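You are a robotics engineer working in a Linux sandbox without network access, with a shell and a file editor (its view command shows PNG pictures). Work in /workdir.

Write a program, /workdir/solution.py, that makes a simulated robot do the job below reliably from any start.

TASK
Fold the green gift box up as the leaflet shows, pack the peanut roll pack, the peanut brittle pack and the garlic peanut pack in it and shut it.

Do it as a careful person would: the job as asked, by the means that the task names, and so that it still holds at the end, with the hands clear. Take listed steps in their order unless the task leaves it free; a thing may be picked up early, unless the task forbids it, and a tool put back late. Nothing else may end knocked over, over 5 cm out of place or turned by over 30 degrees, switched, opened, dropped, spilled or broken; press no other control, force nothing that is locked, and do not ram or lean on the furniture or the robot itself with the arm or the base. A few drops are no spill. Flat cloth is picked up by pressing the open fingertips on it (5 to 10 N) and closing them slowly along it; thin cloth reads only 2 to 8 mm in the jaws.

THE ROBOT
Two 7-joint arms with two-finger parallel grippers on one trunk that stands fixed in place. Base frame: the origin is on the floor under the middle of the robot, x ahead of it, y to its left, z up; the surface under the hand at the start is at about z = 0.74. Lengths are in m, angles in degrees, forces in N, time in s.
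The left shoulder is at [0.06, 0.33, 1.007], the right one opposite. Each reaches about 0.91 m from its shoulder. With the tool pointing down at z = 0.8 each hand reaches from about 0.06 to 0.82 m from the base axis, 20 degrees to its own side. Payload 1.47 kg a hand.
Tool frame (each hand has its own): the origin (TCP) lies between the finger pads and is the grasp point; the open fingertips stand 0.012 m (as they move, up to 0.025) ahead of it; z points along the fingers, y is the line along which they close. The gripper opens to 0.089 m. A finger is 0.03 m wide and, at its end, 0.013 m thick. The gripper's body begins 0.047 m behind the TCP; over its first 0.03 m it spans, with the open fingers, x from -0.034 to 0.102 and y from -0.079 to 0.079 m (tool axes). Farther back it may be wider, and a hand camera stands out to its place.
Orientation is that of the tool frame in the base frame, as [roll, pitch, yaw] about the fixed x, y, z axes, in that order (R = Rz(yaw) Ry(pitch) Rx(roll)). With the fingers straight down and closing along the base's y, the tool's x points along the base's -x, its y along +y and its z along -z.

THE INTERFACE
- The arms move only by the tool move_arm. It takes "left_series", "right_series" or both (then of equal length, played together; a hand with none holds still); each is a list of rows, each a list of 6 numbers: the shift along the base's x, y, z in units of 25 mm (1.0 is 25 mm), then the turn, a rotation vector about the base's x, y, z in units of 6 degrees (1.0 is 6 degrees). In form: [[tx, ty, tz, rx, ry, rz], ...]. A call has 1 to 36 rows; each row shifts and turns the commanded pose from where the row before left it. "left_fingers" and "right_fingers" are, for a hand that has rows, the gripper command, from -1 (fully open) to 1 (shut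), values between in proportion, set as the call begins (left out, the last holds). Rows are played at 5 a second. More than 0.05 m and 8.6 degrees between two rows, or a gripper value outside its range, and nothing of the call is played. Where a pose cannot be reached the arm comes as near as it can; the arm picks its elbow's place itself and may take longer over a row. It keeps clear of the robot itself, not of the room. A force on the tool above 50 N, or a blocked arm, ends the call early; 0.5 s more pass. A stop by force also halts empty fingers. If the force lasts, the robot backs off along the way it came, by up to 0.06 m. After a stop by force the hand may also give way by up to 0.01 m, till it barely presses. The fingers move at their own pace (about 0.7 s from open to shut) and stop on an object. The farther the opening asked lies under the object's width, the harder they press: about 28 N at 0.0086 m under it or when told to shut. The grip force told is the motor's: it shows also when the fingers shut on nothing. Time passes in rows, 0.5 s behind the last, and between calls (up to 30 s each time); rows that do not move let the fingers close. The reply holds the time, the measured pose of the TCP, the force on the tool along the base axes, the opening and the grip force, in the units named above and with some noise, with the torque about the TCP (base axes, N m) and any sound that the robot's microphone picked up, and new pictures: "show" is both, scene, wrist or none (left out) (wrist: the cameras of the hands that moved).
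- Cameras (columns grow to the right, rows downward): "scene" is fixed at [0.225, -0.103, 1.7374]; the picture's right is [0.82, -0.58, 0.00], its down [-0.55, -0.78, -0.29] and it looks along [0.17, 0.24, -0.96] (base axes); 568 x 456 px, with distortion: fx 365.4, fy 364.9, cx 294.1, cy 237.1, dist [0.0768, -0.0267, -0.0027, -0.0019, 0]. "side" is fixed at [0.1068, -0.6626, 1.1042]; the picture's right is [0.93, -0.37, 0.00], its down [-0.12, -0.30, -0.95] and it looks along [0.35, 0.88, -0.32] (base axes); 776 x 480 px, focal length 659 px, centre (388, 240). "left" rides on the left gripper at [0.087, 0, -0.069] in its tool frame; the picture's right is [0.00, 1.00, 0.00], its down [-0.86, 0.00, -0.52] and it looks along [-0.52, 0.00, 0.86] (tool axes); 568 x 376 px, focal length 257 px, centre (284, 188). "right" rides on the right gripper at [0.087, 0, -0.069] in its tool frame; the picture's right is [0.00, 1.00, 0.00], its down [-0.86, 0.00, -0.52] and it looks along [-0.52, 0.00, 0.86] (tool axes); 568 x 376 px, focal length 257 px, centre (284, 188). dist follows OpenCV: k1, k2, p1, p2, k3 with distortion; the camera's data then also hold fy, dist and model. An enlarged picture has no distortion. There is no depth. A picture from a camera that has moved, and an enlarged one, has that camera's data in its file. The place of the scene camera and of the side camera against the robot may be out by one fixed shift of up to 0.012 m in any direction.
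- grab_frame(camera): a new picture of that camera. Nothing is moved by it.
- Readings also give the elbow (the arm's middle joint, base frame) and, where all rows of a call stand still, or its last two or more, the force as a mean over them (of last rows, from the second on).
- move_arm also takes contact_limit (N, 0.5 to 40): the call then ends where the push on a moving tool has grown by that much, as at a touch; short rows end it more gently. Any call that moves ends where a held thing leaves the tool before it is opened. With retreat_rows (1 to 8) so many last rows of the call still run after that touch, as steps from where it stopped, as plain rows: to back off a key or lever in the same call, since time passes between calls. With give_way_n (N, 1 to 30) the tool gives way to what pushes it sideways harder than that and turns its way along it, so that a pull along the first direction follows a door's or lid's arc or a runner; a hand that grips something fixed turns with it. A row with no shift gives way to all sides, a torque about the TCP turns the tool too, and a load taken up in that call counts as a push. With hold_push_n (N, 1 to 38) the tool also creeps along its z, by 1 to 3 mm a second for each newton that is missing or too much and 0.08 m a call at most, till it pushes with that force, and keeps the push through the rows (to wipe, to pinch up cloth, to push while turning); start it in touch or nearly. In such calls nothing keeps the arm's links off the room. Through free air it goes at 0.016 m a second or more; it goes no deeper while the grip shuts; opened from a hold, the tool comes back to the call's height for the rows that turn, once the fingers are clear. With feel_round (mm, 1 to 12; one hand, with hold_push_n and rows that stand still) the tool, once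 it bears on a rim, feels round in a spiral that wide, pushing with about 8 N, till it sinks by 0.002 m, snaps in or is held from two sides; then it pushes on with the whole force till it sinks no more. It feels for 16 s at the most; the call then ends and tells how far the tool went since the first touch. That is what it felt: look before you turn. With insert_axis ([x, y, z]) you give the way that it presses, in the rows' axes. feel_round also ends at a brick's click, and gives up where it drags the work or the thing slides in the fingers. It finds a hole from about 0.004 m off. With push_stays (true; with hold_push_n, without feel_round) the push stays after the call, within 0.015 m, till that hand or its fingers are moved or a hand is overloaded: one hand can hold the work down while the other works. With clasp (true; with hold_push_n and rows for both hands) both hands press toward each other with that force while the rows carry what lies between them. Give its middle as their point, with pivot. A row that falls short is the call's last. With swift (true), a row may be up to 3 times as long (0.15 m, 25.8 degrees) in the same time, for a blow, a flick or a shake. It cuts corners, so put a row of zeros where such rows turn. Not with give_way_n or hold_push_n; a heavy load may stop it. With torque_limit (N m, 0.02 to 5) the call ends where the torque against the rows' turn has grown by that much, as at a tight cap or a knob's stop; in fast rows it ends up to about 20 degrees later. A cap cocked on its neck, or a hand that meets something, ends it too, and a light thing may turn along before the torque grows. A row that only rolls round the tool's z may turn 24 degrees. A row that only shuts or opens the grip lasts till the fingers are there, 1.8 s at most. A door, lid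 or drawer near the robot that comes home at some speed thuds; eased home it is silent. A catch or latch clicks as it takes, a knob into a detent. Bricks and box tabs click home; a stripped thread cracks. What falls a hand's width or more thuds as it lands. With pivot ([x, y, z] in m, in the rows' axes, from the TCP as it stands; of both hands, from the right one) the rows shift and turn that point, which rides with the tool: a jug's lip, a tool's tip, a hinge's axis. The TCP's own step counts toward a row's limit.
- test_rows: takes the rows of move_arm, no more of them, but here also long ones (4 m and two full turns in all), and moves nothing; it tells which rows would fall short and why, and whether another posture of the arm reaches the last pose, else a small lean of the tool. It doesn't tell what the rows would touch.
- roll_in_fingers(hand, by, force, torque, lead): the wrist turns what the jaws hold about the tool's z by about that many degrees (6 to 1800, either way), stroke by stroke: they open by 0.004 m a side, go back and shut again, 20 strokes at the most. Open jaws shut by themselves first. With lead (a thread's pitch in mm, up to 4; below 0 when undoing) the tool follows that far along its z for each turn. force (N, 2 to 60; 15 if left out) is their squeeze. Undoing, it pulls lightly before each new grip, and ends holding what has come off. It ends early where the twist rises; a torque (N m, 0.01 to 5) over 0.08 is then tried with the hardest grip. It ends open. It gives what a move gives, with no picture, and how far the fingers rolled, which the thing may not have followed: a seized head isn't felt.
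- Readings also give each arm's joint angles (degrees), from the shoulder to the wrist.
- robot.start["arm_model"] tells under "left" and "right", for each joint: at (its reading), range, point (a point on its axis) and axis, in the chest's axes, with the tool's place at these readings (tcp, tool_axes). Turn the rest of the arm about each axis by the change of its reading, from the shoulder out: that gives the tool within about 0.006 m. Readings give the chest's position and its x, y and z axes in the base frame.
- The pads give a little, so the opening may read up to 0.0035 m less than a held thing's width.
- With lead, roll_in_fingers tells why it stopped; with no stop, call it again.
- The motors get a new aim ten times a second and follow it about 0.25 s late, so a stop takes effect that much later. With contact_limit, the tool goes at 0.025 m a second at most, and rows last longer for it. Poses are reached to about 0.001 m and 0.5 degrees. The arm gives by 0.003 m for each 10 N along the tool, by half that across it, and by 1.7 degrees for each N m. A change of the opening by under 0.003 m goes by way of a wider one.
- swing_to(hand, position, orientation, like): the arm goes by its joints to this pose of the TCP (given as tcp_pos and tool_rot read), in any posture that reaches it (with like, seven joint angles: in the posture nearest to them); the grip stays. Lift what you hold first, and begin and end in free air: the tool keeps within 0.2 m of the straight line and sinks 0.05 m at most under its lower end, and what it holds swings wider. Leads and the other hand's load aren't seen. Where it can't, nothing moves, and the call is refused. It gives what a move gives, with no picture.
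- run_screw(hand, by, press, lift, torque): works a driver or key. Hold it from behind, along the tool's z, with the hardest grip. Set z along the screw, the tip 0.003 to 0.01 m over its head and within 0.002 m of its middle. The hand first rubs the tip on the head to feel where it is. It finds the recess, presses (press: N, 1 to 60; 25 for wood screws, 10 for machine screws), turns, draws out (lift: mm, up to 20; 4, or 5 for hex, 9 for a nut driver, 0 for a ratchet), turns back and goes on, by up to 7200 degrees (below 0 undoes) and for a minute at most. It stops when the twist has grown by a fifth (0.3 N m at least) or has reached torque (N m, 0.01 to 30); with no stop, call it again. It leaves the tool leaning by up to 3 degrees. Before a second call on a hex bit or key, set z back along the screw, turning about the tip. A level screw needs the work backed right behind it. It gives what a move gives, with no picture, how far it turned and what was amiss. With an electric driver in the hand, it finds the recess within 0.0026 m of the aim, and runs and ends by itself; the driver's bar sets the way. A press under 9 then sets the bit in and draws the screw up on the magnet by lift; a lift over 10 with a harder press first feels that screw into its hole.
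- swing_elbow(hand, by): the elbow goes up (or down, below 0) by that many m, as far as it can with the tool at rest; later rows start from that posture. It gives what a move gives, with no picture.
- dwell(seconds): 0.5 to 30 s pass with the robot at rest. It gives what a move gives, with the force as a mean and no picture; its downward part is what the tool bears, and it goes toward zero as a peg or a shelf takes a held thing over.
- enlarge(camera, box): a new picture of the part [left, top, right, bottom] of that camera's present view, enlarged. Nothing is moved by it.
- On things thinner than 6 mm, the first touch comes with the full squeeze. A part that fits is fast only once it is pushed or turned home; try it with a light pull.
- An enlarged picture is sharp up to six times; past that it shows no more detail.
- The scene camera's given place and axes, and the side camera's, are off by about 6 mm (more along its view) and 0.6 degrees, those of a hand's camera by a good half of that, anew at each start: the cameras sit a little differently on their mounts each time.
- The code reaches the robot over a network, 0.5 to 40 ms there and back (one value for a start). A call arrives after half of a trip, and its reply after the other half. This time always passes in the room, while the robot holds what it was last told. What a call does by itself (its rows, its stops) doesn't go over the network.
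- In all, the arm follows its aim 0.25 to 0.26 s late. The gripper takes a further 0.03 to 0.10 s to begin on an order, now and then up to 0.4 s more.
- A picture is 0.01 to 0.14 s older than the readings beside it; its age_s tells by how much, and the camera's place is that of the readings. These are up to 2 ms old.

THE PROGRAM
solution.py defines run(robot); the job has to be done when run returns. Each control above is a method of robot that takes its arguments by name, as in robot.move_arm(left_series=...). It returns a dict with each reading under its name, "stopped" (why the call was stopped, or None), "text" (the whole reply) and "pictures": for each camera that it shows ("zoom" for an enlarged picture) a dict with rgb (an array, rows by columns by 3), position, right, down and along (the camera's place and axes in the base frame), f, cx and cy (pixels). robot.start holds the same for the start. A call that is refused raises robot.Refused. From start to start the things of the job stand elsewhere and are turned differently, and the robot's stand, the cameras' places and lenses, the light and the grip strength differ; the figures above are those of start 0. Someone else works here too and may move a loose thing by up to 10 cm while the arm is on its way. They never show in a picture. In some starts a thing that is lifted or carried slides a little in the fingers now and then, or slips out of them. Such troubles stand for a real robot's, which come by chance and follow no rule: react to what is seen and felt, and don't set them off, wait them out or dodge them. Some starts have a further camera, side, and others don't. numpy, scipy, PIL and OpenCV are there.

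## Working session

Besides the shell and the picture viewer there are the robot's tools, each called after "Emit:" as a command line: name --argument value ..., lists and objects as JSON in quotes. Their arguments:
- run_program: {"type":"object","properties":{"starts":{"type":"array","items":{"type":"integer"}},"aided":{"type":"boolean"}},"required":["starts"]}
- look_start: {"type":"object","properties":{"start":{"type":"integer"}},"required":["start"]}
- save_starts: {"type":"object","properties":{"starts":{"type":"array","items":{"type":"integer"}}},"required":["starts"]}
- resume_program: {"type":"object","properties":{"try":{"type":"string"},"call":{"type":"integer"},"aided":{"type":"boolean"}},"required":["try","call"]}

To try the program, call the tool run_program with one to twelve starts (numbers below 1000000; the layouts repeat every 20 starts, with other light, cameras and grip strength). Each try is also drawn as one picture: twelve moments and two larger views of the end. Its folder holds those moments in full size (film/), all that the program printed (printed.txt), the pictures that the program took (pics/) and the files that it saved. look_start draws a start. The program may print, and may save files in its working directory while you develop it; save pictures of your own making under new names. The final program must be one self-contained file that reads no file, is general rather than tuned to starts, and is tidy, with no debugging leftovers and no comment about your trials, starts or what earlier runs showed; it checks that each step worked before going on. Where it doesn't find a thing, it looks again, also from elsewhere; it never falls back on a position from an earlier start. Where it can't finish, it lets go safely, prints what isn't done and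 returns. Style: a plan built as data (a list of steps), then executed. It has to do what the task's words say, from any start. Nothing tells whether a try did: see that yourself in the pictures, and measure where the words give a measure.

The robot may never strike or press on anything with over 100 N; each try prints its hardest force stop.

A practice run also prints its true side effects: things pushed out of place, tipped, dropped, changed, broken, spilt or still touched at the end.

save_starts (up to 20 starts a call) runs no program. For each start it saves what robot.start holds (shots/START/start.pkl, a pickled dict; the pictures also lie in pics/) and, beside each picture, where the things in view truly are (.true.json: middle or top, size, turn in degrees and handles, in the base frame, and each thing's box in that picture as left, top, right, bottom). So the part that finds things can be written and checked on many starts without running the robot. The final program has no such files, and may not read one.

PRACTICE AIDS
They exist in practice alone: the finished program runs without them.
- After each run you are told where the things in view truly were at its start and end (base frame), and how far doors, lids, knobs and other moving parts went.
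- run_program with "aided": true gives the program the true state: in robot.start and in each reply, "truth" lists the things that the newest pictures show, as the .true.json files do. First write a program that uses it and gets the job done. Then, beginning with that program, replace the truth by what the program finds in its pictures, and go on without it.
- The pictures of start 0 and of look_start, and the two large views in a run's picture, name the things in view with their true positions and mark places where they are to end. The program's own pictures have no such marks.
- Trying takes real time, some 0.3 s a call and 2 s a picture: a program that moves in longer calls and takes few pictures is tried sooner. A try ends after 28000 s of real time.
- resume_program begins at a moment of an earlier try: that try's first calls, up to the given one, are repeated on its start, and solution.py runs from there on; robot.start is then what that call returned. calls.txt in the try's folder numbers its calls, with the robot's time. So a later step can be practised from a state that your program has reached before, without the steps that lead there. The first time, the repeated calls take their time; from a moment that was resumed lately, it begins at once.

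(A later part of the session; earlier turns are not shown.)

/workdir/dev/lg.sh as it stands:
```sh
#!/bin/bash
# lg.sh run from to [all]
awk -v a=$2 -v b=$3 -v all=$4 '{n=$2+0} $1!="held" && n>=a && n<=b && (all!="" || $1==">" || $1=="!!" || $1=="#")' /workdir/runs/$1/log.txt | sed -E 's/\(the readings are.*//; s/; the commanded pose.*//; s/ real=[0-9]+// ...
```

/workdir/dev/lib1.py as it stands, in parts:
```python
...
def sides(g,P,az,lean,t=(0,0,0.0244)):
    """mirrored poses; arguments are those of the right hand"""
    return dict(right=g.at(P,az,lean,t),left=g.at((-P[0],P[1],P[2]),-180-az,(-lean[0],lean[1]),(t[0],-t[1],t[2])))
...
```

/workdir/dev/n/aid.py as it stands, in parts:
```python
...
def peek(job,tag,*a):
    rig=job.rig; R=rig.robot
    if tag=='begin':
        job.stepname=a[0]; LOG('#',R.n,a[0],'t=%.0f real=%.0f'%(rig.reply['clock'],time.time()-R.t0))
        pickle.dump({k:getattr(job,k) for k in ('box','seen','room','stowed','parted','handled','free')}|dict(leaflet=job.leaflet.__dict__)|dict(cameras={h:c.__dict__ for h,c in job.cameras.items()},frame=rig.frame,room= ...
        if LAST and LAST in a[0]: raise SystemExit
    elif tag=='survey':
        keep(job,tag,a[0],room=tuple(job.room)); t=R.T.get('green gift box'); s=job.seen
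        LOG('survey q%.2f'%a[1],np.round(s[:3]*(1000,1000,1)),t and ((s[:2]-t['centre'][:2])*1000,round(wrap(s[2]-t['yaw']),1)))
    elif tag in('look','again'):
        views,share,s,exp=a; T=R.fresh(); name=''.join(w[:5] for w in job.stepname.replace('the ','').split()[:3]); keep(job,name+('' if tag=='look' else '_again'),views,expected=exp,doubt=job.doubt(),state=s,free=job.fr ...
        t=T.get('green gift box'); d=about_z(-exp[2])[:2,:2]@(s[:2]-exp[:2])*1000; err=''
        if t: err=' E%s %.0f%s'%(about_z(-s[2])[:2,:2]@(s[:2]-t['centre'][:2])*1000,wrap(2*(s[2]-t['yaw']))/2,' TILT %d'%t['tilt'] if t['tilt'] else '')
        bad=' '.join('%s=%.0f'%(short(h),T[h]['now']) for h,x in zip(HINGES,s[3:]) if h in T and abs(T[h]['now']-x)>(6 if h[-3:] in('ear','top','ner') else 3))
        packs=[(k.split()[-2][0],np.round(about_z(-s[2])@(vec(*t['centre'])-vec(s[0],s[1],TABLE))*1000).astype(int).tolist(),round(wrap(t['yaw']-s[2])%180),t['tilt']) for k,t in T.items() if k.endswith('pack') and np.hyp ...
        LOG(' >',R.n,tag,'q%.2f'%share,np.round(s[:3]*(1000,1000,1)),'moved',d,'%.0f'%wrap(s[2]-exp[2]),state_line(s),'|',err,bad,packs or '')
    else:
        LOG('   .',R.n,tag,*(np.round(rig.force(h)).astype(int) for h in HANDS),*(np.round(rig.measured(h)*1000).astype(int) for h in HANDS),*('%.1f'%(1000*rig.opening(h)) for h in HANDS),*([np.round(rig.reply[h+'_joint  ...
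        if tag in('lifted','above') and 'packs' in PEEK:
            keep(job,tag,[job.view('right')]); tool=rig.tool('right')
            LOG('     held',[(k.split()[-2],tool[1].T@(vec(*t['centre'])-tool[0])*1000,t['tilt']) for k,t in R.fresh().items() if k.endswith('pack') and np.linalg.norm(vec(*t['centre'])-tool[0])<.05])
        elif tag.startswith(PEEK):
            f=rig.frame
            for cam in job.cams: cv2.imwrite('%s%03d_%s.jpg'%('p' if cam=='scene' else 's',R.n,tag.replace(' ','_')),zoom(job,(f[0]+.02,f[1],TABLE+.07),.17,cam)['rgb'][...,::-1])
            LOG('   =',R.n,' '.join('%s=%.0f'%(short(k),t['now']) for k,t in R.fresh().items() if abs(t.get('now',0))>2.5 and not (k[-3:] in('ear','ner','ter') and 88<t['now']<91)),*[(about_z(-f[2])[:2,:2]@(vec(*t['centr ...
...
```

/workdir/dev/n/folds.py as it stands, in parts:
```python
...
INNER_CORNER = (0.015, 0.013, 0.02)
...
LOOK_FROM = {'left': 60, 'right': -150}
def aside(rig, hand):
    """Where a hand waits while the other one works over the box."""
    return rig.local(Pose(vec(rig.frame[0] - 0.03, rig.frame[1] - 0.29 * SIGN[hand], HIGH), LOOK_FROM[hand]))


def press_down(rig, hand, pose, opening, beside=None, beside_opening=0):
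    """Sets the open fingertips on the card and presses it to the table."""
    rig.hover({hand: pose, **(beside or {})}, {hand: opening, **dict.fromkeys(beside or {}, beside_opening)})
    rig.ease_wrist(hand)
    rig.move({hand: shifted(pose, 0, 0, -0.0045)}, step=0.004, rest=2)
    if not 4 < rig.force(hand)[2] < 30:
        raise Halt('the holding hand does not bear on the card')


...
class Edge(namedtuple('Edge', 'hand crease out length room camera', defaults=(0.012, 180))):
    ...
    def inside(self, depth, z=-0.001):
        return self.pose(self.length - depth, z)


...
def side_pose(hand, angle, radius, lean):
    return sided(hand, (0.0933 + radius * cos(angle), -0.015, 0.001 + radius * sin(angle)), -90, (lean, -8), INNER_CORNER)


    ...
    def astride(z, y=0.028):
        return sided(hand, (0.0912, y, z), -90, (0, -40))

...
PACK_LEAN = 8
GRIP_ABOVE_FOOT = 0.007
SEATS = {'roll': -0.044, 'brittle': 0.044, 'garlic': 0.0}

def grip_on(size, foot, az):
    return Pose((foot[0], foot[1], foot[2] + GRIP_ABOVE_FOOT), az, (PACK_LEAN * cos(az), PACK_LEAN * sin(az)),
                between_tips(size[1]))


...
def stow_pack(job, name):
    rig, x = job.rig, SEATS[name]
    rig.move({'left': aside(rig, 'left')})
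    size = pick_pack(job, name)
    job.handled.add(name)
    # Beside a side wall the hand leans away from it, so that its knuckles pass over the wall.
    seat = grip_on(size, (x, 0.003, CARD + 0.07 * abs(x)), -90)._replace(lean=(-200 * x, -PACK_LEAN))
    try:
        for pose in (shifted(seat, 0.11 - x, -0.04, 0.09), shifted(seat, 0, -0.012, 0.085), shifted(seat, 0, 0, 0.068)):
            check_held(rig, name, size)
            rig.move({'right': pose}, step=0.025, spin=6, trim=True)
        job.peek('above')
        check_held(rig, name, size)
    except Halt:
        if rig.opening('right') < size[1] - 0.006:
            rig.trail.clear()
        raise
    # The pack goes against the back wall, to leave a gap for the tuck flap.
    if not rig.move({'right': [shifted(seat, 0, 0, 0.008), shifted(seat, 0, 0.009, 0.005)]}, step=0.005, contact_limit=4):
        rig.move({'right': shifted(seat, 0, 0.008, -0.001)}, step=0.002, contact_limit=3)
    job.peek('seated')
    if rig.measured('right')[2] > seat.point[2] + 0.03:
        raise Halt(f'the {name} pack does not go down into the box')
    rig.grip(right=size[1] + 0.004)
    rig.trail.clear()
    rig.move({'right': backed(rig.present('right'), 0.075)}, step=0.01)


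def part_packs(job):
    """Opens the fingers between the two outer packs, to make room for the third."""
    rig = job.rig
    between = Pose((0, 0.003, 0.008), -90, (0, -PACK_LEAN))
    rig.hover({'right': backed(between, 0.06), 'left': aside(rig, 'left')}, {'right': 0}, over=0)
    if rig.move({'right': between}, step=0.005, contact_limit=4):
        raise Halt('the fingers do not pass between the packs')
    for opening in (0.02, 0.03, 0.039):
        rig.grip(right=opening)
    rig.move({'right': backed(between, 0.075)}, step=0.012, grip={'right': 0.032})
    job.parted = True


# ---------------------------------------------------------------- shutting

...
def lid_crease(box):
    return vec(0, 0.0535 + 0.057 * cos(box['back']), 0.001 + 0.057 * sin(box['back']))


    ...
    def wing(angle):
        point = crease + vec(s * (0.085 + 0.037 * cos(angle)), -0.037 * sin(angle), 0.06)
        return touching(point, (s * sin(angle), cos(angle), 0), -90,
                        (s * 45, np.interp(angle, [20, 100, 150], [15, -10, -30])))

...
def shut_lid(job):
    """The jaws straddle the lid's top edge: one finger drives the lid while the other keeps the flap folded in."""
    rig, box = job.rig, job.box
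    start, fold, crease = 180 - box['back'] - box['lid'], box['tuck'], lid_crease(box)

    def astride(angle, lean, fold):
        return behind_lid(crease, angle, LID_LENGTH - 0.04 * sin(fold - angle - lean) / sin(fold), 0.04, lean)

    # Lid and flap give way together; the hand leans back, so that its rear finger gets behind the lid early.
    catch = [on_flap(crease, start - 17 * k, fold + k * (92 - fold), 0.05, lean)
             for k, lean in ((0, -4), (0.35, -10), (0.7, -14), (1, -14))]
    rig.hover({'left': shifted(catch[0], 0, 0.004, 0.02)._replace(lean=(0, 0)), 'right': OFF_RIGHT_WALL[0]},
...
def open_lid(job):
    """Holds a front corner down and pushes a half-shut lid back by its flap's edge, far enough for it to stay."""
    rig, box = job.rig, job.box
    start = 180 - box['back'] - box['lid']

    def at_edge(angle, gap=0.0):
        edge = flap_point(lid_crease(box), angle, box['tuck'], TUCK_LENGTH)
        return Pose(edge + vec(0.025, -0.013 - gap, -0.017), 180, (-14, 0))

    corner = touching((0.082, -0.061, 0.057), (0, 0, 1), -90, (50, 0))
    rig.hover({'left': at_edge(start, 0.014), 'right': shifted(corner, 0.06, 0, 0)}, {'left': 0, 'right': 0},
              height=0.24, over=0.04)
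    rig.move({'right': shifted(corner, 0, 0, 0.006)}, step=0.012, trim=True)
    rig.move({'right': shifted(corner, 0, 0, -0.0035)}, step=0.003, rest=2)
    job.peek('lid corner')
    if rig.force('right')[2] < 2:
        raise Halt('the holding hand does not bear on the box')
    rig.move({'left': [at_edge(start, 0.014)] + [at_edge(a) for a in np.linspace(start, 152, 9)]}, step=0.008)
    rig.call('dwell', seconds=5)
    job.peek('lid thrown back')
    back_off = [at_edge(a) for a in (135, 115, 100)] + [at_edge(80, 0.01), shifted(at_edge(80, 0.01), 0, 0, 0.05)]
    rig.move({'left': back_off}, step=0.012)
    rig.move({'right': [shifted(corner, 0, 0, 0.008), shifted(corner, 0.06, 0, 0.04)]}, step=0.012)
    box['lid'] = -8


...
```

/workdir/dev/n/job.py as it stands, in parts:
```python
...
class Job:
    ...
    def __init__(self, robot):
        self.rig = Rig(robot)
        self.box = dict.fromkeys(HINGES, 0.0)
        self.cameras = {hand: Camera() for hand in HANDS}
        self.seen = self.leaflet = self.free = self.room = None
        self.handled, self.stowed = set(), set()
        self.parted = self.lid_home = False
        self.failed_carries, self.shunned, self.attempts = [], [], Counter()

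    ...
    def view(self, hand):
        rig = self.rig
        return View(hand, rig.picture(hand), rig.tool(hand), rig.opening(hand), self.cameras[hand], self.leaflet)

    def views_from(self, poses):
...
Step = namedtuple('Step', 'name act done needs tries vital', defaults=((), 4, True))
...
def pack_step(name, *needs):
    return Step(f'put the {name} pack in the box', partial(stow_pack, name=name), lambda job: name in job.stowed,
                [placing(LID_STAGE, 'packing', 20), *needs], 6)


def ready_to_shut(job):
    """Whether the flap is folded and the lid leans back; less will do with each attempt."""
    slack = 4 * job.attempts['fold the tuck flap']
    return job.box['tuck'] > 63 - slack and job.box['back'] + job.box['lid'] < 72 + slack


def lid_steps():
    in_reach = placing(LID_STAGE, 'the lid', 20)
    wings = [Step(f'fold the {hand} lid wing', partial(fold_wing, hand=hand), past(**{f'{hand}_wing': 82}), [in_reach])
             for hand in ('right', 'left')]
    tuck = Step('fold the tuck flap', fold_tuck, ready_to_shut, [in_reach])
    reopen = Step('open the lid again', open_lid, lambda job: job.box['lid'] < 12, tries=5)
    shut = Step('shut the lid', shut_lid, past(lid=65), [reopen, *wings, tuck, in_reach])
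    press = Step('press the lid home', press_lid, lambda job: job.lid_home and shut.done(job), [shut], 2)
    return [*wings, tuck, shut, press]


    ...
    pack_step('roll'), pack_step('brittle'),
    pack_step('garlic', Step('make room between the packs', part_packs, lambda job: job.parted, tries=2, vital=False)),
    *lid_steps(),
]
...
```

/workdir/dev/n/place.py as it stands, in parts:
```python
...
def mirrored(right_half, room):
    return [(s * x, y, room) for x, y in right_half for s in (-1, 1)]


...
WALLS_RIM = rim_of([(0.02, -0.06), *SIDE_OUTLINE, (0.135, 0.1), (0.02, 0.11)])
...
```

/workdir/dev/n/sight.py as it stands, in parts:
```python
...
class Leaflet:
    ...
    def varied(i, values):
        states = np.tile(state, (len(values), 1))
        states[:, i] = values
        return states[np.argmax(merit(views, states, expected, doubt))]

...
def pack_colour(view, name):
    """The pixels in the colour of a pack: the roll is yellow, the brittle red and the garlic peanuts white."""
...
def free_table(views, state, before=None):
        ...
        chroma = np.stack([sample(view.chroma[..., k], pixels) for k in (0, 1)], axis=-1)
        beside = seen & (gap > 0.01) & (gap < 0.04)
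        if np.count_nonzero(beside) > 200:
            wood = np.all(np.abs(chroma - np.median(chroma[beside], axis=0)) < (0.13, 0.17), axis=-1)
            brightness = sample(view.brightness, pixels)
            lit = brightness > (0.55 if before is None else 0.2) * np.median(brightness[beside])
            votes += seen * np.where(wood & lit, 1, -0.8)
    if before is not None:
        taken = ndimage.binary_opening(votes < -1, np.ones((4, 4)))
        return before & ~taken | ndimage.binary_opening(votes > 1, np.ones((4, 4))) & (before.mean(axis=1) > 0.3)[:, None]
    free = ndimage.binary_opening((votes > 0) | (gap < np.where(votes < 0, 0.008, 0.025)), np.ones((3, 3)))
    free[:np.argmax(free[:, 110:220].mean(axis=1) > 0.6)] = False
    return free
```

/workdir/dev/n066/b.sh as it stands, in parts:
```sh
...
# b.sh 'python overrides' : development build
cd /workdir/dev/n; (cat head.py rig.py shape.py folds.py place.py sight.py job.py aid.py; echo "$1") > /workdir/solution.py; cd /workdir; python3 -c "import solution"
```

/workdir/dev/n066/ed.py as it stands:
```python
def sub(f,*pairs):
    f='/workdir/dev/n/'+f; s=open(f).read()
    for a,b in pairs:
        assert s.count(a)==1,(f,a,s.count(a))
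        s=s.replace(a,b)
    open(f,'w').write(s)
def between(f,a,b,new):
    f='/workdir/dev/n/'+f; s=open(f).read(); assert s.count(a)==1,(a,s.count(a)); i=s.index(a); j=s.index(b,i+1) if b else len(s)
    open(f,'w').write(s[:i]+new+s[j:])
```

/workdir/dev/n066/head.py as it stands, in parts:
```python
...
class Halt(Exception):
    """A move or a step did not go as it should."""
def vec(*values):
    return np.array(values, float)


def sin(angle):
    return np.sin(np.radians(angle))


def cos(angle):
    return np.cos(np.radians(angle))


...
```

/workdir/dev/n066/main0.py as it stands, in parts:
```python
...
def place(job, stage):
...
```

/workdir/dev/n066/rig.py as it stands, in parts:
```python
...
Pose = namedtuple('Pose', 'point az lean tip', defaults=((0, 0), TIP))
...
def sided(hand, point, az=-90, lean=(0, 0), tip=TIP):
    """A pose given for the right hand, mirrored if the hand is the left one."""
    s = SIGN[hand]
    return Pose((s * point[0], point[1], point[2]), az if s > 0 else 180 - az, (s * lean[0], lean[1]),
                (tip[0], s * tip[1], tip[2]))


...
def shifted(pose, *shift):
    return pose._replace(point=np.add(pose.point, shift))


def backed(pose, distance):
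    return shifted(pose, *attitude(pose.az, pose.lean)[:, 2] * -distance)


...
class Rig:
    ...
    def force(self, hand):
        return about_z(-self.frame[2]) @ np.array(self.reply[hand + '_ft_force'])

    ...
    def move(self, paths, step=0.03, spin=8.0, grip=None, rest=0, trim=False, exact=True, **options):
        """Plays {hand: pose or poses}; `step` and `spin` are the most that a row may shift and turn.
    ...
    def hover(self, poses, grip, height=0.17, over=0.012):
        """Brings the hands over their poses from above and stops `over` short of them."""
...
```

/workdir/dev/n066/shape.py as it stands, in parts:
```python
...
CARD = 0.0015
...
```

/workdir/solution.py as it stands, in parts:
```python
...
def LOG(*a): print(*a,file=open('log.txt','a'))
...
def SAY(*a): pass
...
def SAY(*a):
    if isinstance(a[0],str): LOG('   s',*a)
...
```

```bash
cd /workdir; for r in runs/068_*; do echo -n "${r#runs/068_start}: "; grep -E "^ +\. [0-9]+ (handle|stood|swing|ear) " $r/log.txt | sed -E 's/\[ */[/g; s/ +/ /g' | awk '{gsub(/[\[\]]/,""); printf "%s(%s|%s) ", $3, $6, $9}'; echo; done; grep -h " e [0-9]" runs/068_*/log.txt | sed -E 's/\. +/ /g; s/ +/ /g' | head -60
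```

```text
40: swing(3|9) swing(1|8) ear(0|8) ear(0|9) ear(12|1) ear(12|0) handle(0|7) stood(-2|9) handle(12|1) stood(14|-5) stood(7|0) stood(0|0) 
41: swing(4|9) swing(1|8) ear(-1|9) ear(-1|8) ear(16|0) ear(16|1) handle(1|10) stood(-3|11) handle(14|0) stood(14|-4) stood(7|0) stood(1|0) 
43: swing(3|11) swing(0|10) ear(0|10) ear(-1|9) ear(14|-1) ear(14|0) handle(0|9) stood(-4|10) handle(12|0) stood(13|-5) stood(8|-1) stood(-1|1) 
48: swing(4|9) swing(2|7) ear(1|10) ear(0|9) ear(11|0) ear(10|0) handle(0|10) stood(-1|9) handle(9|0) stood(10|-3) stood(6|0) stood(5|0) stood(0|0) 
49: swing(4|9) swing(2|8) ear(0|11) ear(0|10) ear(10|0) ear(11|0) handle(1|9) stood(-3|12) handle(14|0) stood(14|-6) stood(7|-1) stood(0|1) 
53: swing(4|10) swing(3|8) ear(0|8) ear(0|8) ear(12|0) ear(11|1) handle(0|10) stood(-2|10) handle(7|0) stood(10|-4) stood(7|0) stood(0|0) 
55: swing(4|9) swing(2|8) ear(-1|9) ear(-1|9) ear(11|0) ear(11|0) handle(0|8) stood(-3|11) handle(13|0) stood(12|-4) stood(7|0) stood(-1|0) 
57: swing(4|8) swing(2|7) ear(0|7) ear(-2|6) ear(13|0) ear(14|0) handle(0|7) stood(-2|8) handle(14|0) stood(18|-6) stood(7|1) stood(0|0) 
59: swing(5|10) swing(2|10) ear(0|10) ear(-1|8) ear(15|0) ear(13|-1) handle(0|11) stood(-3|12) handle(17|1) stood(21|-6) handle(14|1) stood(3|-1) stood(6|-1) stood(0|0) 
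66: swing(4|10) swing(3|9) ear(0|10) ear(0|10) ear(17|0) ear(16|-1) handle(0|8) stood(-3|10) handle(10|0) stood(13|-4) stood(6|0) stood(0|0) 
71: swing(4|9) swing(2|8) ear(0|9) ear(0|10) ear(12|1) ear(13|0) handle(0|8) stood(-3|10) handle(9|2) stood(10|-4) stood(6|0) stood(0|1) 
72: swing(3|9) swing(3|7) ear(1|8) ear(1|7) ear(15|1) ear(16|0) handle(0|9) stood(-2|10) handle(15|-1) stood(16|-8) stood(7|0) stood(0|0) 
 e 20 left [-88 6 59 146 -14 31 -87.] [-114 42 85 141 -60 53 -55.]
 e 153 left [-65 30 60 135 -12 32 -89.] [-79 54 74 132 -48 44 -63.]
 e 174 left [-64 22 43 128 -27 39 -92.] [-90 49 75 124 -62 59 -71.]
 e 219 left [-62 20 44 129 -27 38 90.] [-89 50 77 125 -63 60 113.]
 e 243 left [-49 22 49 135 -10 32 -85.] [-73 50 74 131 -53 47 -55.]
 e 20 left [ -29 4 27 146 -8 30 -104.] [-87 44 85 140 -62 54 -66.]
 e 22 right [-74 -26 125 127 31 43 -42.] [-57 -53 102 124 60 63 -60.]
 e 58 right [ -5 22 52 131 -27 41 11.] [-26 49 78 127 -59 60 32.]
 e 60 left [ -19 29 20 110 -16 42 -115.] [-57 54 68 106 -60 62 -90.]
 e 83 left [ -19 29 20 110 -17 42 -114.] [-56 54 67 106 -60 62 -90.]
 e 158 right [ 3 64 58 90 -56 42 -10.] [ -4 85 81 88 -83 61 -2.]
 e 178 left [-61 34 62 134 -18 34 -84.] [-73 56 74 130 -50 46 -61.]
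 e 199 left [-72 30 58 126 -42 44 -81.] [-85 54 78 123 -66 63 -67.]
 e 222 right [ 3 64 59 90 -57 43 -8.] [ -4 84 81 88 -84 62 -2.]
 e 244 left [-60 22 50 129 -31 40 96.] [-82 49 77 126 -62 59 116.]
 e 268 left [-51 30 58 133 -24 33 -72.] [-66 52 74 130 -55 48 -51.]
 e 20 left [-28 1 21 149 -4 30 -78.] [-96 44 88 144 -62 55 -38.]
 e 39 right [ -1 4 48 146 -6 33 12.] [-39 43 86 141 -57 54 49.]
 e 63 right [ 2 13 44 137 -15 36 18.] [-31 46 80 133 -57 56 48.]
 e 109 right [ -3 34 29 110 -2 44 73.] [-32 57 65 108 -44 55 101.]
 e 141 right [ -6 48 49 108 -37 29 -26.] [-20 68 70 104 -68 47 -10.]
 e 161 left [-26 27 42 128 4 28 -85.] [-51 51 68 125 -46 38 -50.]
 e 182 left [-36 19 35 128 -22 37 -80.] [-71 49 76 124 -62 59 -55.]
 e 206 right [ -9 50 52 108 -41 31 -24.] [-20 69 71 105 -70 47 -10.]
 e 228 left [-28 19 31 128 -19 38 102.] [-66 50 76 124 -62 60 129.]
 e 251 left [-18 28 39 125 -11 30 -69.] [-45 52 69 122 -54 46 -40.]
 e 130 right [-11 50 51 105 -34 34 -39.] [-24 71 72 102 -66 51 -22.]
 e 150 left [-22 32 42 122 -3 28 -74.] [-45 56 67 119 -50 40 -43.]
 e 171 left [-34 20 36 127 -22 39 -70.] [-66 49 75 123 -60 60 -46.]
 e 195 right [-12 51 52 104 -35 35 -39.] [-23 70 71 101 -64 50 -25.]
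 e 217 left [-24 20 30 126 -20 38 111.] [-61 50 74 122 -61 61 137.]
 e 241 left [-16 33 40 118 -18 32 -56.] [-38 56 67 115 -56 48 -31.]
 e 131 right [-11 49 50 106 -34 32 -38.] [-23 70 72 103 -66 50 -21.]
 e 151 left [-22 30 41 124 -0 26 -75.] [-46 56 68 121 -51 39 -40.]
 e 172 left [-33 19 35 128 -22 38 -72.] [-67 48 75 124 -60 59 -47.]
 e 195 right [-10 50 51 105 -34 34 -38.] [-23 71 72 102 -66 51 -22.]
 e 217 left [-24 19 30 127 -18 38 110.] [-63 49 75 123 -60 60 136.]
 e 241 left [-16 31 39 120 -15 31 -58.] [-41 57 69 116 -58 49 -31.]
 e 20 right [ 2 -5 25 156 2 31 -34.] [-56 -43 87 151 58 52 -74.]
 e 38 right [ -1 7 32 142 -8 34 -22.] [-50 46 83 137 -59 57 14.]
 e 61 right [ 2 14 32 134 -14 37 -16.] [-40 45 77 130 -57 57 14.]
 e 136 right [-12 46 50 112 -36 28 -29.] [-26 68 71 108 -69 47 -12.]
 e 156 left [-20 30 41 124 0 29 -79.] [-45 55 68 120 -50 41 -45.]
 e 177 left [-32 20 34 127 -22 38 -73.] [-66 50 75 123 -62 60 -48.]
 e 201 right [-16 52 55 107 -43 34 -31.] [-26 73 74 105 -70 52 -18.]
 e 223 left [-25 20 31 127 -19 38 108.] [-61 48 73 123 -59 58 134.]
 e 247 left [-15 32 39 120 -15 32 -60.] [-39 55 68 116 -55 47 -34.]
 e 20 left [ -25 31 24 109 -20 43 -114.] [-58 56 69 105 -62 65 -90.]
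 e 133 right [-12 48 49 108 -32 32 -40.] [-24 67 70 104 -63 47 -23.]
 e 153 left [-21 32 42 124 -3 26 -72.] [-44 55 67 120 -51 39 -39.]
 e 174 left [-35 19 38 130 -23 38 -66.] [-67 48 75 126 -60 58 -42.]
 e 198 right [-13 52 52 104 -34 36 -43.] [-24 70 71 101 -63 51 -29.]
 e 220 left [-24 18 32 128 -19 38 116.] [-62 49 76 124 -61 60 143.]
 e 245 left [-15 33 40 119 -19 31 -51.] [-38 57 68 115 -59 48 -26.]
 e 20 left [-44 0 23 149 -4 30 -96.] [-111 42 88 144 -61 53 -56.]
 e 168 left [ -68 21 54 138 4 34 -109.] [-90 49 74 136 -42 44 -76.]
 e 190 left [-78 24 49 128 -32 40 -97.] [-100 51 77 124 -64 60 -78.]
 e 233 left [-82 24 56 130 -36 40 90.] [-98 51 79 127 -64 60 107.]
 e 257 left [-65 18 57 141 -7 30 -94.] [-86 48 77 138 -52 46 -62.]
 e 149 left [ -67 22 55 138 3 34 -106.] [-88 50 75 135 -44 44 -73.]
```

```bash
cd /workdir; dev/lg.sh 068_start72 0 160 all | cut -c1-200; grep -E "^2[0-9] " runs/068_start72/calls.txt | tr '\n' ';'; echo; dev/lg.sh 067_start40 0 60 all | cut -c1-200;  dev/lg.sh 068_start40 450 485 all | cut -c1-200; dev/lg.sh 067_start57 446 475 all | cut -c1-200
```

```text
survey q1.00 [438 211 28] (array([-0.3, -0.5]), np.float64(0.6))
# 15 move box for long walls t=29
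 e 20 left [-49 -11 21 161 4 29 -94] [-102 -42 81 157 58 49 -132]
 !! 25 row 3 (left hand): force on tool passed its limit at 50 N 
  25 halt [0 0 4] [0 -1 2] [35 283 1] [27 -124 1] 0.0 0.0 [-108 -23 91 158 46 30 -123] [11 60 50 80 -51 64 -45]
 = 27 (array([1.4, 2 ]), -1)
 > 39 look q1.00 [438 210 27] moved [-0.1 -0.2] -0 | E[-1.5 -0 ] 0 
# 39 move box for long walls t=75
 e 44 left [-43 -10 15 162 2 28 -92] [-102 -45 82 157 61 51 -134]
 !! 50 row 3 (left hand): force on tool passed its limit at 50 N 
  50 halt [0 1 1] [0 -1 2] [38 282 0] [23 -125 1] 0.0 0.0 [-110 -36 94 155 60 40 -133] [11 60 51 80 -51 64 -44]
 = 52 (array([0.6, 0.5]), -2)
 > 65 look q1.00 [440 210 28] moved [1.4 -1.4] 0 | E[-0.6 -0.1] -0 
# 65 move box for long walls t=124
 !! 66 left hand out of reach, approached as far as arm can: row 4 (row 4: arm would meet other arm; short by 0.014 m and 1.0 degrees) | right hand out of reach, approached as far as arm can
  66 halt [-1 -1 -1] [2 -2 -2] [49 40 273] [-66 -28 271] 0.2 0.1 [53 -16 -41 117 -7 77 66] [8 37 72 80 -38 85 -131]
 = 68 (array([0.6, 0.1]), 0)
 > 73 look q1.00 [439 210 28] moved [-0.3 0.1] -0 | E[-0.9 -0 ] -0 
# 73 move box for long walls t=135
 e 78 left [-42 -11 14 162 2 28 -91] [-102 -44 82 157 60 50 -133]
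 > 94 look q0.99 [420 119 -30] moved [0.1 -0.6] -0 | E[0.1 -0.6] -0 
# 94 raise front wall t=184
 e 99 right [1 19 45 131 -22 39 2] [-27 50 78 127 -60 61 27]
 e 101 left [-22 26 20 115 -17 41 -111] [-61 53 69 110 -60 62 -85]
 > 119 look q0.97 [419 120 -30] moved [-1 -0.3] -0 F78 | E[-0.1 -0.4] -0 
# 119 stand tuck flap up t=239
 e 124 left [-23 26 21 115 -17 41 -111] [-61 53 69 110 -61 62 -85]
 > 144 look q0.98 [421 125 -29] moved [-0.9 5.2] 1 F77 T37 | E[-0.2 -0.6] 1 T=59 RW=0 
# 144 stand tuck flap up t=293
 > 159 look q0.98 [424 131 -28] moved [-0.1 7 ] 1 F77 T62 | E[-0.8 -0.7] -0 
# 159 raise back wall t=330
20 45.7 s swing_elbow;21 46.8 s move_arm;22 49.3 s move_arm;23 50.9 s move_arm;24 53.0 s move_arm;25 54.0 s move_arm;26 54.0 s enlarge;27 54.0 s enlarge;28 55.2 s move_arm;29 57.5 s move_arm;
survey q1.00 [473 225 19] (array([-0.1, 0.7]), np.float64(0.5))
# 15 move box for long walls t=30
 !! 24 row 8 (left hand): force on tool passed its limit at 50 N 
  24 halt [-1 0 2] [0 -1 2] [81 251 1] [-1 -148 1] 0.0 0.1 [-88 40 67 132 -57 47 -62] [4 62 57 83 -57 67 -26]
 = 26 (array([-3.7, -19.6]), -11)
 > 38 look q1.00 [473 225 20] moved [0.4 -0 ] 0 | E[0.6 0.7] -0 
# 38 move box for long walls t=78
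 e 43 left [-91 6 63 146 -15 31 -86] [-114 42 86 142 -60 53 -54]
 > 57 look q0.99 [450 172 -40] moved [-1.3 1.1] 0 | E[-0.7 0.3] 0 
# 57 raise front wall t=123
  450 seated [0 1 0] [0 0 0] [-291 -10 283] [0 13 9] 88.9 39.8
 > 457 look q0.91 [506 140 -86] moved [0.1 2.6] -0 F87 B84 T13 RW6 | E[0 0.1] -0 L=-1 T=6 RW=0 
# 457 fold right lid wing t=935
 !! 459 right hand out of reach, approached as far as arm can: row 5 (row 5: joint 3, 7 at its end (1 is at shoulder); short by 0.014 m and 3.0 degrees)
 !! 460 right hand out of reach, approached as far as arm can: row 1 (row 1: joint 3, 7 at its end (1 is at shoulder); short by 0.025 m and 3.0 degrees)
  460 halt [1 0 0] [0 -1 1] [-72 76 272] [119 -26 281] 80.1 0.0 [-35 10 46 98 4 72 -77] [-143 -8 172 98 24 70 -175]
 = 462 T=6 LT=87 RT=85 LI=92 RI=94 (array([-0 , -0.1]), 0)
 > 469 look q0.91 [506 140 -86] moved [-0.4 0.2] -0 F87 B84 L-4 T14 RW8 | E[-0.4 0.3] -0 L=-1 T=6 RW=0 
# 469 move box for lid t=952
 > 483 look q0.96 [472 150 -75] moved [0.7 1.6] -0 F88 B84 T9 | E[-0.8 -0.1] -0 
# 483 fold right lid wing t=977
 > 448 look q0.91 [503 190 -85] moved [-0 0.7] 0 F93 B86 L4 T4 | E[0.9 0.2] 0 
# 448 fold right lid wing t=945
  456 wing [0 0 6] [0 -2 0] [-31 60 149] [59 28 118] 3.6 0.0
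 !! 461 right hand out of reach, approached as far as arm can: row 8 (row 8: joint 6 at its end (1 is at shoulder); short by 0.018 m and 4.0 degrees)
 > 465 look q0.88 [504 190 -84] moved [0.2 1.1] 1 F93 B86 L4 RW86 | E[1 0.3] -0 
# 465 fold left lid wing t=997
  474 wing [0 1 0] [1 1 5] [-58 30 119] [31 59 149] 0.0 1.8
```

```bash
cd /workdir; for s in 40 43 53 57 59 66; do echo "== $s"; awk '/put the garlic/{f=1} f' runs/068_start$s/log.txt | grep -E "^#|^ >" | awk '/^#/{printf "%s %s %s:",$3,$5,$6; next} {i=index($0,"[("); t=substr($0,i); gsub(/[\[\]\(\)\047rbp ]/,"",t); n=split(t,a,","); printf " x %s %s %s y %s %s %s\n",a[2],a[8],a[14],a[3],a[9],a[15]}' | head -7; done
```

```text
== 40
put garlic pack: x -60 60 -1 y 10 7 11
fold right lid: x -60 60 -1 y 10 7 11
move box to: x -60 60 0 y 10 6 10
fold right lid: x -60 59 -1 y 8 0 7
fold left lid: x -60 59 -1 y 4 -1 5
fold tuck flap: x -60 59 -1 y 3 0 6
shut lid t=1107: x -61 60 0 y 3 -1 6
== 43
put garlic pack: x -56 58 0 y 8 6 10
fold right lid: x -57 58 -1 y 7 3 7
fold left lid: x -57 58 0 y 4 3 6
fold tuck flap: x -56 58 0 y 4 2 6
shut lid t=1004: x -58 59 0 y 4 2 5
fold tuck flap: x -58 58 0 y 5 3 6
shut lid t=1054: x -58 58 -1 y 5 2 6
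== 53
put garlic pack: x -58 55 -1 y 6 9 10
fold right lid: x -58 54 -2 y 6 6 8
fold left lid: x -58 54 -1 y 4 6 8
fold tuck flap: x -58 55 -1 y 5 6 9
shut lid t=1068: x -59 54 -2 y 5 6 8
fold tuck flap: x -59 54 -2 y 5 6 8
move box to: x -62 54 -3 y -1 3 4
== 57
put garlic pack: x -61 59 -1 y 9 10 9
fold right lid: x -60 59 -1 y 10 10 10
fold left lid: x -61 60 -2 y 9 10 9
fold tuck flap: x -61 59 -1 y 8 11 9
shut lid t=1070: x -60 60 -2 y 8 10 9
fold tuck flap: x -60 60 -2 y 8 10 9
move box to: x -61 60 -9 y 10 2 8
== 59
put garlic pack: x -60 57 -2 y 10 9 11
fold right lid: x -60 56 -2 y 10 6 9
fold left lid: x -60 56 -3 y 7 7 8
fold tuck flap: x -60 56 -2 y 7 7 8
shut lid t=1096: x -61 57 -2 y 8 7 9
fold tuck flap: x -61 57 -2 y 8 7 9
move box to: x -63 57 -3 y 4 5 6
== 66
put garlic pack: x -56 58 1 y 9 9 10
fold right lid: x -57 58 0 y 7 5 7
fold left lid: x -55 59 2 y -1 3 2
fold tuck flap: x -55 59 2 y -1 3 2
shut lid t=1030: x -56 59 2 y -2 3 2
fold tuck flap: x -57 58 2 y -1 3 3
shut lid t=1087: x -57 58 2 y -1 4 3
```

```bash
cd /workdir; for r in runs/06[278]_*; do awk '/fold the tuck flap/{f=1} f&&/^ >/{print; exit}' $r/log.txt | awk -v r=${r#runs/} '{i=index($0,"[("); t=substr($0,i); gsub(/[\[\]\(\)\047rbp ]/,"",t); n=split(t,a,","); printf "%s y %s %s %s; ",r,a[3],a[9],a[15]}'; done; echo; grep -A3 "fold the left lid" runs/068_start66/log.txt | cut -c1-200;  grep -A3 "fold the right lid" runs/068_start40/log.txt | tail -4| cut -c1-200
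```

```text
062_start42 y -1 2 -4; 062_start44 y 2 -1 0; 062_start45 y -9 -3 -5; 062_start46 y -5 2 -8; 062_start47 y -5 -3 1; 062_start49 y 5 3 3; 062_start50 y -5 -3 -9; 062_start51 y 0 3 -5; 062_start52 y 3 -1 -8; 062_start53 y -1 -7 -5; 062_start58 y 1 4 -4; 067_start40 y 3 4 5; 067_start41 y 8 5 3; 067_start43 y 5 3 6; 067_start48 y 7 8 8; 067_start50 y 8 7 8; 067_start53 y 9 7 4; 067_start54 y 3 4 7; 067_start55 y 10 10 10; 067_start56 y 5 6 9; 067_start57 y 10 10 10; 067_start59 y 7 5 -1; 068_start40 y 3 0 6; 068_start41 y 7 7 8; 068_start43 y 4 2 6; 068_start48 y 8 9 9; 068_start49 y 4 6 7; 068_start53 y 5 6 9; 068_start55 y 10 11 11; 068_start57 y 8 11 9; 068_start59 y 7 7 8; 068_start66 y -1 3 2; 068_start71 y 10 8 10; 068_start72 y 5 5 5; 
# 438 fold the left lid wing t=945 real=1610
   . 447 wing [0 0 1] [1 0 6] [-60  29 118] [ 30  59 149] 0.2 4.0
 > 456 look q0.87 [497.  70. -85.] moved [ 1.6 -5.1] 2 F93 B85 LW93 RW93 |  E[1.6 0.3] 0  [('r', [-55, -1, 12], 92, 0), ('b', [59, 3, 12], 91, 0), ('p', [2, 2, 12], 90, 0)]
# 456 fold the tuck flap t=1000 real=1695
# 483 fold the right lid wing t=977 real=1678
   . 491 wing [-1  0  6] [ 0 -1  0] [-30  60 149] [ 60  30 118] 3.7 0.0
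 > 499 look q0.94 [466. 149. -76.] moved [-1.1 -5.2] -1 F88 B84 RW93 |  E[-1.5 -0.2] 1  [('r', [-60, 8, 12], 90, 0), ('b', [59, 0, 12], 88, 0), ('p', [-1, 7, 12], 89, 0)]
# 499 fold the left lid wing t=1024 real=1751
```

```bash
cd /workdir; cp -r dev/n dev/n068; cat > /tmp/e.py <<'EOF'
import sys; sys.path.insert(0,'/workdir/dev/n')
from ed import *
sub('folds.py',
("""    if not 4 < rig.force(hand)[2] < 30:
        raise Halt('the holding hand does not bear on the card')
""","""    force = rig.force(hand)[2]
    if not 4 < force < 30:
        raise Halt('the holding hand does not bear on the card')
    if force > 12:
        rig.move({hand: shifted(pose, 0, 0, -0.0045 * 10 / force)})
"""),
("SEATS = {'roll': -0.044, 'brittle': 0.044, 'garlic': 0.0}","SEATS = {'roll': -0.044, 'brittle': 0.02, 'garlic': 0.047}"),
("""    seat = grip_on(size, (x, 0.003, CARD + 0.07 * abs(x)), -90)._replace(lean=(-200 * x, -PACK_LEAN))
""","""    seat = grip_on(size, (x, 0.003, CARD + 0.08 * abs(x)), -90)._replace(lean=(-230 * x, -PACK_LEAN))
"""),
("start, fold, crease = 180 - box['back'] - box['lid'], box['tuck'], lid_crease(box)","start, fold, crease = 180 - box['back'] - box['lid'], min(box['tuck'], 80), lid_crease(box)"),
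("    box['lid'] = -8\n","    box.update(lid=-20, tuck=min(box['tuck'], 58))\n"),
)
between('folds.py','def part_packs(job):','# ---------------------------------------------------------------- shutting','''def close_up(job):
    """Pushes the first two packs together, so that the third finds room inside the reach of the lid's wings."""
    rig = job.rig
    start, end = (Pose((x, 0.008, 0.008), -90, (lean, -PACK_LEAN)) for x, lean in ((0.06, -8), (0.02, 0)))
    rig.hover({'right': shifted(start, 0, -0.01, 0.06), 'left': aside(rig, 'left')}, {'right': 0}, over=0)
    if rig.move({'right': start}, step=0.005, contact_limit=4):
        raise Halt('the fingers do not get down beside the packs')
    rig.move({'right': end}, step=0.004, contact_limit=4)
    job.peek('closed up')
    rig.move({'right': [shifted(end, 0.006, 0, 0), backed(shifted(end, 0.006, 0, 0), 0.075)]}, step=0.012)
    job.closed_up = True


''')
sub('job.py',
("self.parted = self.lid_home = False","self.closed_up = self.lid_home = False"),
("""    pack_step('garlic', Step('make room between the packs', part_packs, lambda job: job.parted, tries=2, vital=False)),
""","""    pack_step('garlic', Step('push the packs together', close_up, lambda job: job.closed_up, tries=2, vital=False)),
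"""),
("""    slack = 4 * job.attempts['fold the tuck flap']
    return job.box['tuck'] > 63 - slack and job.box['back'] + job.box['lid'] < 72 + slack
""","""    slack = 4 * job.attempts['fold the tuck flap']
    return job.box['tuck'] > 63 - slack and job.box['back'] + job.box['lid'] < 72 + slack


def wide_open(job):
    \"\"\"Whether the lid stands so that it can be shut, or at least so that its flap can be folded.\"\"\"
    return ready_to_shut(job) or job.box['back'] + job.box['lid'] < (102 if job.box['tuck'] < 40 else 80)
"""),
("reopen = Step('open the lid again', open_lid, lambda job: job.box['lid'] < 12, tries=5)","reopen = Step('open the lid again', open_lid, wide_open, tries=5)"),
)
sub('aid.py',("'stowed','parted'","'stowed','closed_up'"))
EOF
cat dev/n/ed.py; python3 /tmp/e.py; grep -n "parted\|part_packs" dev/n/*.py; awk 'length>120{print FILENAME":"FNR": "length}' dev/n/{head,rig,shape,folds,place,sight,job}.py; python3 -c "import pyflakes" ; python3 -c "import pycodestyle"
```

```text
def sub(f,*pairs):
    f='/workdir/dev/n/'+f; s=open(f).read()
    for a,b in pairs:
        assert s.count(a)==1,(f,a,s.count(a))
        s=s.replace(a,b)
    open(f,'w').write(s)
def between(f,a,b,new):
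    f='/workdir/dev/n/'+f; s=open(f).read(); assert s.count(a)==1,(a,s.count(a)); i=s.index(a); j=s.index(b,i+1) if b else len(s)
    open(f,'w').write(s[:i]+new+s[j:])
dev/n/main0.py:105:    *[Step(f'{name}', partial(stow_pack, name=name) if name != 'room' else part_packs, lambda job, name=name: name in job.stowed, 2) for name in ('roll','brittle','room','garlic')],
dev/n/folds.py:285: 122
dev/n/folds.py:350: 131
dev/n/folds.py:451: 122
dev/n/folds.py:505: 143
dev/n/folds.py:509: 121
dev/n/folds.py:577: 123
dev/n/place.py:45: 123
dev/n/place.py:50: 121
dev/n/place.py:149: 121
dev/n/sight.py:170: 121
dev/n/sight.py:282: 123
dev/n/sight.py:314: 122
dev/n/job.py:43: 121Traceback (most recent call last):
  File "<string>", line 1, in <module>
    import pyflakes
ModuleNotFoundError: No module named 'pyflakes'
Traceback (most recent call last):
  File "<string>", line 1, in <module>
    import pycodestyle
ModuleNotFoundError: No module named 'pycodestyle'
```

```bash
cd /workdir/dev/n; awk 'length>120{print FILENAME":"FNR": "$0; getline; print "   +" $0}' {head,rig,shape,folds,place,sight,job}.py; grep -n "peek\|SAY" {head,rig,shape,folds,place,sight,job}.py | grep -vE "^\S+\s+(job|self)\.peek\(.*\)$" 
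```

```text
folds.py:285:     return sided(hand, (0.0933 + radius * cos(angle), -0.015, 0.001 + radius * sin(angle)), -90, (lean, -8), INNER_CORNER)
   +
folds.py:350:     rig.move({hand: [side_pose(hand, 85, 0.055, 40), side_pose(hand, 87, 0.078, 25), side_pose(hand, 102, 0.084, 10)]}, step=0.006)
   +    job.peek('atop')
folds.py:451:     if not rig.move({'right': [shifted(seat, 0, 0, 0.008), shifted(seat, 0, 0.009, 0.005)]}, step=0.005, contact_limit=4):
   +        rig.move({'right': shifted(seat, 0, 0.008, -0.001)}, step=0.002, contact_limit=3)
folds.py:505:     rig.move({hand: [shifted(wing(start), s * 0.01, 0.02, 0)] + [wing(a) for a in (0, 20, 40, 60, 80, 100, 115, 130, 140, 150) if a >= start]},
   +             step=0.008)
folds.py:509:     rig.move({hand: [wing(a) for a in (135, 120, 100, 80, 60)] + [shifted(wing(60), s * 0.06, -0.01, 0.03)]}, step=0.015)
   +    rig.grip(**{holder: 0.05})
folds.py:577:     rig.move({'left': [astride(angle, -14, fold) for angle, fold in zip(np.linspace(start - 25, 76, 3), (102, 113, 120))]},
   +             step=0.005, grip={'left': 0.04})
place.py:45:     WALLS_RIM, mirrored([(0.238, 0)], 0.035) + mirrored([(0.2, 0.1), (0.15, 0.1), (0.05, 0.12), (0.15, -0.09)], 0.02), -90)
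   +BOX_FEET = mirrored([(0.094, -0.055), (0.094, 0.055), (0, -0.06)], 0.03) + mirrored([(0.14, 0.13), (0.05, 0.13)], 0.02)
place.py:50:     for hand, holder in (('right', Pose((-0.098, 0, 0.055), 180)), ('left', Pose((0.091, -0.012, 0.06), -90, (0, -12))))}
   +LID_STAGE = Stage(
place.py:149:         sliding_feet, landing_feet = ([(*e.inside(-out).point[:2], 0.02) for e in edges or ()] for out in (0.015, 0.027))
   +        tolls[edges] = (0.1 * sum(strain(hand, pose, PLACES) for hand, pose in poses) + 0.02 + 0.002 * apart
sight.py:170:             state = varied(i, np.r_[state[i], np.arange(-24, 145, 8)] if span == 1 else state[i] + np.arange(-16, 17, 4))
   +    return state
sight.py:282:         rows, columns = np.nonzero(cv2.morphologyEx(pack_colour(view, name), cv2.MORPH_OPEN, np.ones((5, 5))) & view.clear)
   +        points = (view.on_level(np.c_[columns, rows], 0.022) - vec(*frame[:2], 0)) @ about_z(frame[2])
sight.py:314:         return before & ~taken | ndimage.binary_opening(votes > 1, np.ones((4, 4))) & (before.mean(axis=1) > 0.3)[:, None]
   +    free = ndimage.binary_opening((votes > 0) | (gap < np.where(votes < 0, 0.008, 0.025)), np.ones((3, 3)))
job.py:43:         return self.views_from({hand: Pose((*middle + 0.15 * vec(cos(az), sin(az)), 0.31), az, 5 * vec(cos(az), sin(az)))
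   +                                for hand, az in LOOK_FROM.items()})
folds.py:136:    SAY(rig, 'clasp', edge.hand, depth, floor)
folds.py:138:    SAY(rig, 'arc30', edge.hand)
folds.py:141:    SAY(rig, 'arc60', edge.hand)
folds.py:399:    SAY('blocked', blocked, across, rig.reply['right_torque'], rig.reply['right_ft_force'])
```

```bash
cd /workdir; cat > /tmp/e.py <<'EOF'
import sys; sys.path.insert(0,'/workdir/dev/n')
from ed import *
sub('folds.py',
("""    return sided(hand, (0.0933 + radius * cos(angle), -0.015, 0.001 + radius * sin(angle)), -90, (lean, -8), INNER_CORNER)
""","""    point = (0.0933 + radius * cos(angle), -0.015, 0.001 + radius * sin(angle))
    return sided(hand, point, -90, (lean, -8), INNER_CORNER)
"""),
("""    rig.move({hand: [side_pose(hand, 85, 0.055, 40), side_pose(hand, 87, 0.078, 25), side_pose(hand, 102, 0.084, 10)]}, step=0.006)
""","""    rig.move({hand: [side_pose(hand, *way) for way in ((85, 0.055, 40), (87, 0.078, 25), (102, 0.084, 10))]},
             step=0.006)
"""),
("""    if not rig.move({'right': [shifted(seat, 0, 0, 0.008), shifted(seat, 0, 0.009, 0.005)]}, step=0.005, contact_limit=4):
""","""    down_and_back = [shifted(seat, 0, 0, 0.008), shifted(seat, 0, 0.009, 0.005)]
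    if not rig.move({'right': down_and_back}, step=0.005, contact_limit=4):
"""),
("""    rig.move({hand: [shifted(wing(start), s * 0.01, 0.02, 0)] + [wing(a) for a in (0, 20, 40, 60, 80, 100, 115, 130, 140, 150) if a >= start]},
             step=0.008)
""","""    sweep = [wing(a) for a in (0, 20, 40, 60, 80, 100, 115, 130, 140, 150) if a >= start]
    rig.move({hand: [shifted(wing(start), s * 0.01, 0.02, 0)] + sweep}, step=0.008)
"""),
("""    rig.move({hand: [wing(a) for a in (135, 120, 100, 80, 60)] + [shifted(wing(60), s * 0.06, -0.01, 0.03)]}, step=0.015)
""","""    rig.move({hand: [wing(a) for a in (135, 120, 100, 80, 60)] + [shifted(wing(60), s * 0.06, -0.01, 0.03)]},
             step=0.015)
"""),
("""    rig.move({'left': [astride(angle, -14, fold) for angle, fold in zip(np.linspace(start - 25, 76, 3), (102, 113, 120))]},
             step=0.005, grip={'left': 0.04})
""","""    angles = zip(np.linspace(start - 25, 76, 3), (102, 113, 120))
    rig.move({'left': [astride(angle, -14, fold) for angle, fold in angles]}, step=0.005, grip={'left': 0.04})
"""),
("    SAY(rig, 'clasp', edge.hand, depth, floor)\n",""),("    SAY(rig, 'arc30', edge.hand)\n",""),("    SAY(rig, 'arc60', edge.hand)\n",""),
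("    SAY('blocked', blocked, across, rig.reply['right_torque'], rig.reply['right_ft_force'])\n",""),
)
sub('place.py',
("""    WALLS_RIM, mirrored([(0.238, 0)], 0.035) + mirrored([(0.2, 0.1), (0.15, 0.1), (0.05, 0.12), (0.15, -0.09)], 0.02), -90)
""","""    WALLS_RIM,
    mirrored([(0.238, 0)], 0.035) + mirrored([(0.2, 0.1), (0.15, 0.1), (0.05, 0.12), (0.15, -0.09)], 0.02), -90)
"""),
("""    for hand, holder in (('right', Pose((-0.098, 0, 0.055), 180)), ('left', Pose((0.091, -0.012, 0.06), -90, (0, -12))))}
""","""    for hand, holder in (('right', Pose((-0.098, 0, 0.055), 180)),
                         ('left', Pose((0.091, -0.012, 0.06), -90, (0, -12))))}
"""),
("""        sliding_feet, landing_feet = ([(*e.inside(-out).point[:2], 0.02) for e in edges or ()] for out in (0.015, 0.027))
""","""        sliding_feet, landing_feet = ([(*e.inside(-out).point[:2], 0.02) for e in edges or ()]
                                      for out in (0.015, 0.027))
"""))
sub('sight.py',
("""            state = varied(i, np.r_[state[i], np.arange(-24, 145, 8)] if span == 1 else state[i] + np.arange(-16, 17, 4))
""","""            anywhere, nearby = np.r_[state[i], np.arange(-24, 145, 8)], state[i] + np.arange(-16, 17, 4)
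            state = varied(i, anywhere if span == 1 else nearby)
"""),
("""        rows, columns = np.nonzero(cv2.morphologyEx(pack_colour(view, name), cv2.MORPH_OPEN, np.ones((5, 5))) & view.clear)
""","""        patches = cv2.morphologyEx(pack_colour(view, name), cv2.MORPH_OPEN, np.ones((5, 5)))
        rows, columns = np.nonzero(patches & view.clear)
"""),
("""        taken = ndimage.binary_opening(votes < -1, np.ones((4, 4)))
        return before & ~taken | ndimage.binary_opening(votes > 1, np.ones((4, 4))) & (before.mean(axis=1) > 0.3)[:, None]
""","""        taken, bare = (ndimage.binary_opening(agreed, np.ones((4, 4))) for agreed in (votes < -1, votes > 1))
        return before & ~taken | bare & (before.mean(axis=1) > 0.3)[:, None]
"""))
sub('job.py',
("""        return self.views_from({hand: Pose((*middle + 0.15 * vec(cos(az), sin(az)), 0.31), az, 5 * vec(cos(az), sin(az)))
                                for hand, az in LOOK_FROM.items()})
""","""        sides = {hand: vec(cos(az), sin(az)) for hand, az in LOOK_FROM.items()}
        return self.views_from({hand: Pose((*middle + 0.15 * side, 0.31), LOOK_FROM[hand], 5 * side)
                                for hand, side in sides.items()})
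"""))
EOF
python3 /tmp/e.py; cat > dev/n/final.sh <<'EOF'
#!/bin/bash
cd /workdir/dev/n
cat head.py rig.py shape.py folds.py place.py sight.py job.py | grep -vE '^\s+(job|self)\.peek\(' | python3 -c "
import sys,re
s=sys.stdin.read()
s=re.sub(r'\n{4,}','\n\n\n',s).rstrip()+'\n'
open('/workdir/solution.py','w').write(s)"
cd /workdir; python3 -c "import solution" && awk 'length>120{print FNR": "length}' solution.py; grep -nE "peek|SAY|LOG" solution.py; wc solution.py
python3 - <<'PY'
import ast,re
s=open('/workdir/solution.py').read(); t=ast.parse(s)
names=[n.name for n in ast.walk(t) if isinstance(n,(ast.FunctionDef,ast.ClassDef))]+[x.id for n in t.body if isinstance(n,ast.Assign) for tg in n.targets for x in ast.walk(tg) if isinstance(x,ast.Name)]
print('unused:',[n for n in names if len(re.findall(r'\b'+n+r'\b',s))<2])
PY
EOF
chmod +x dev/n/final.sh; dev/n/final.sh
```

```text
 1758 10261 85073 solution.py
unused: ['run']
```

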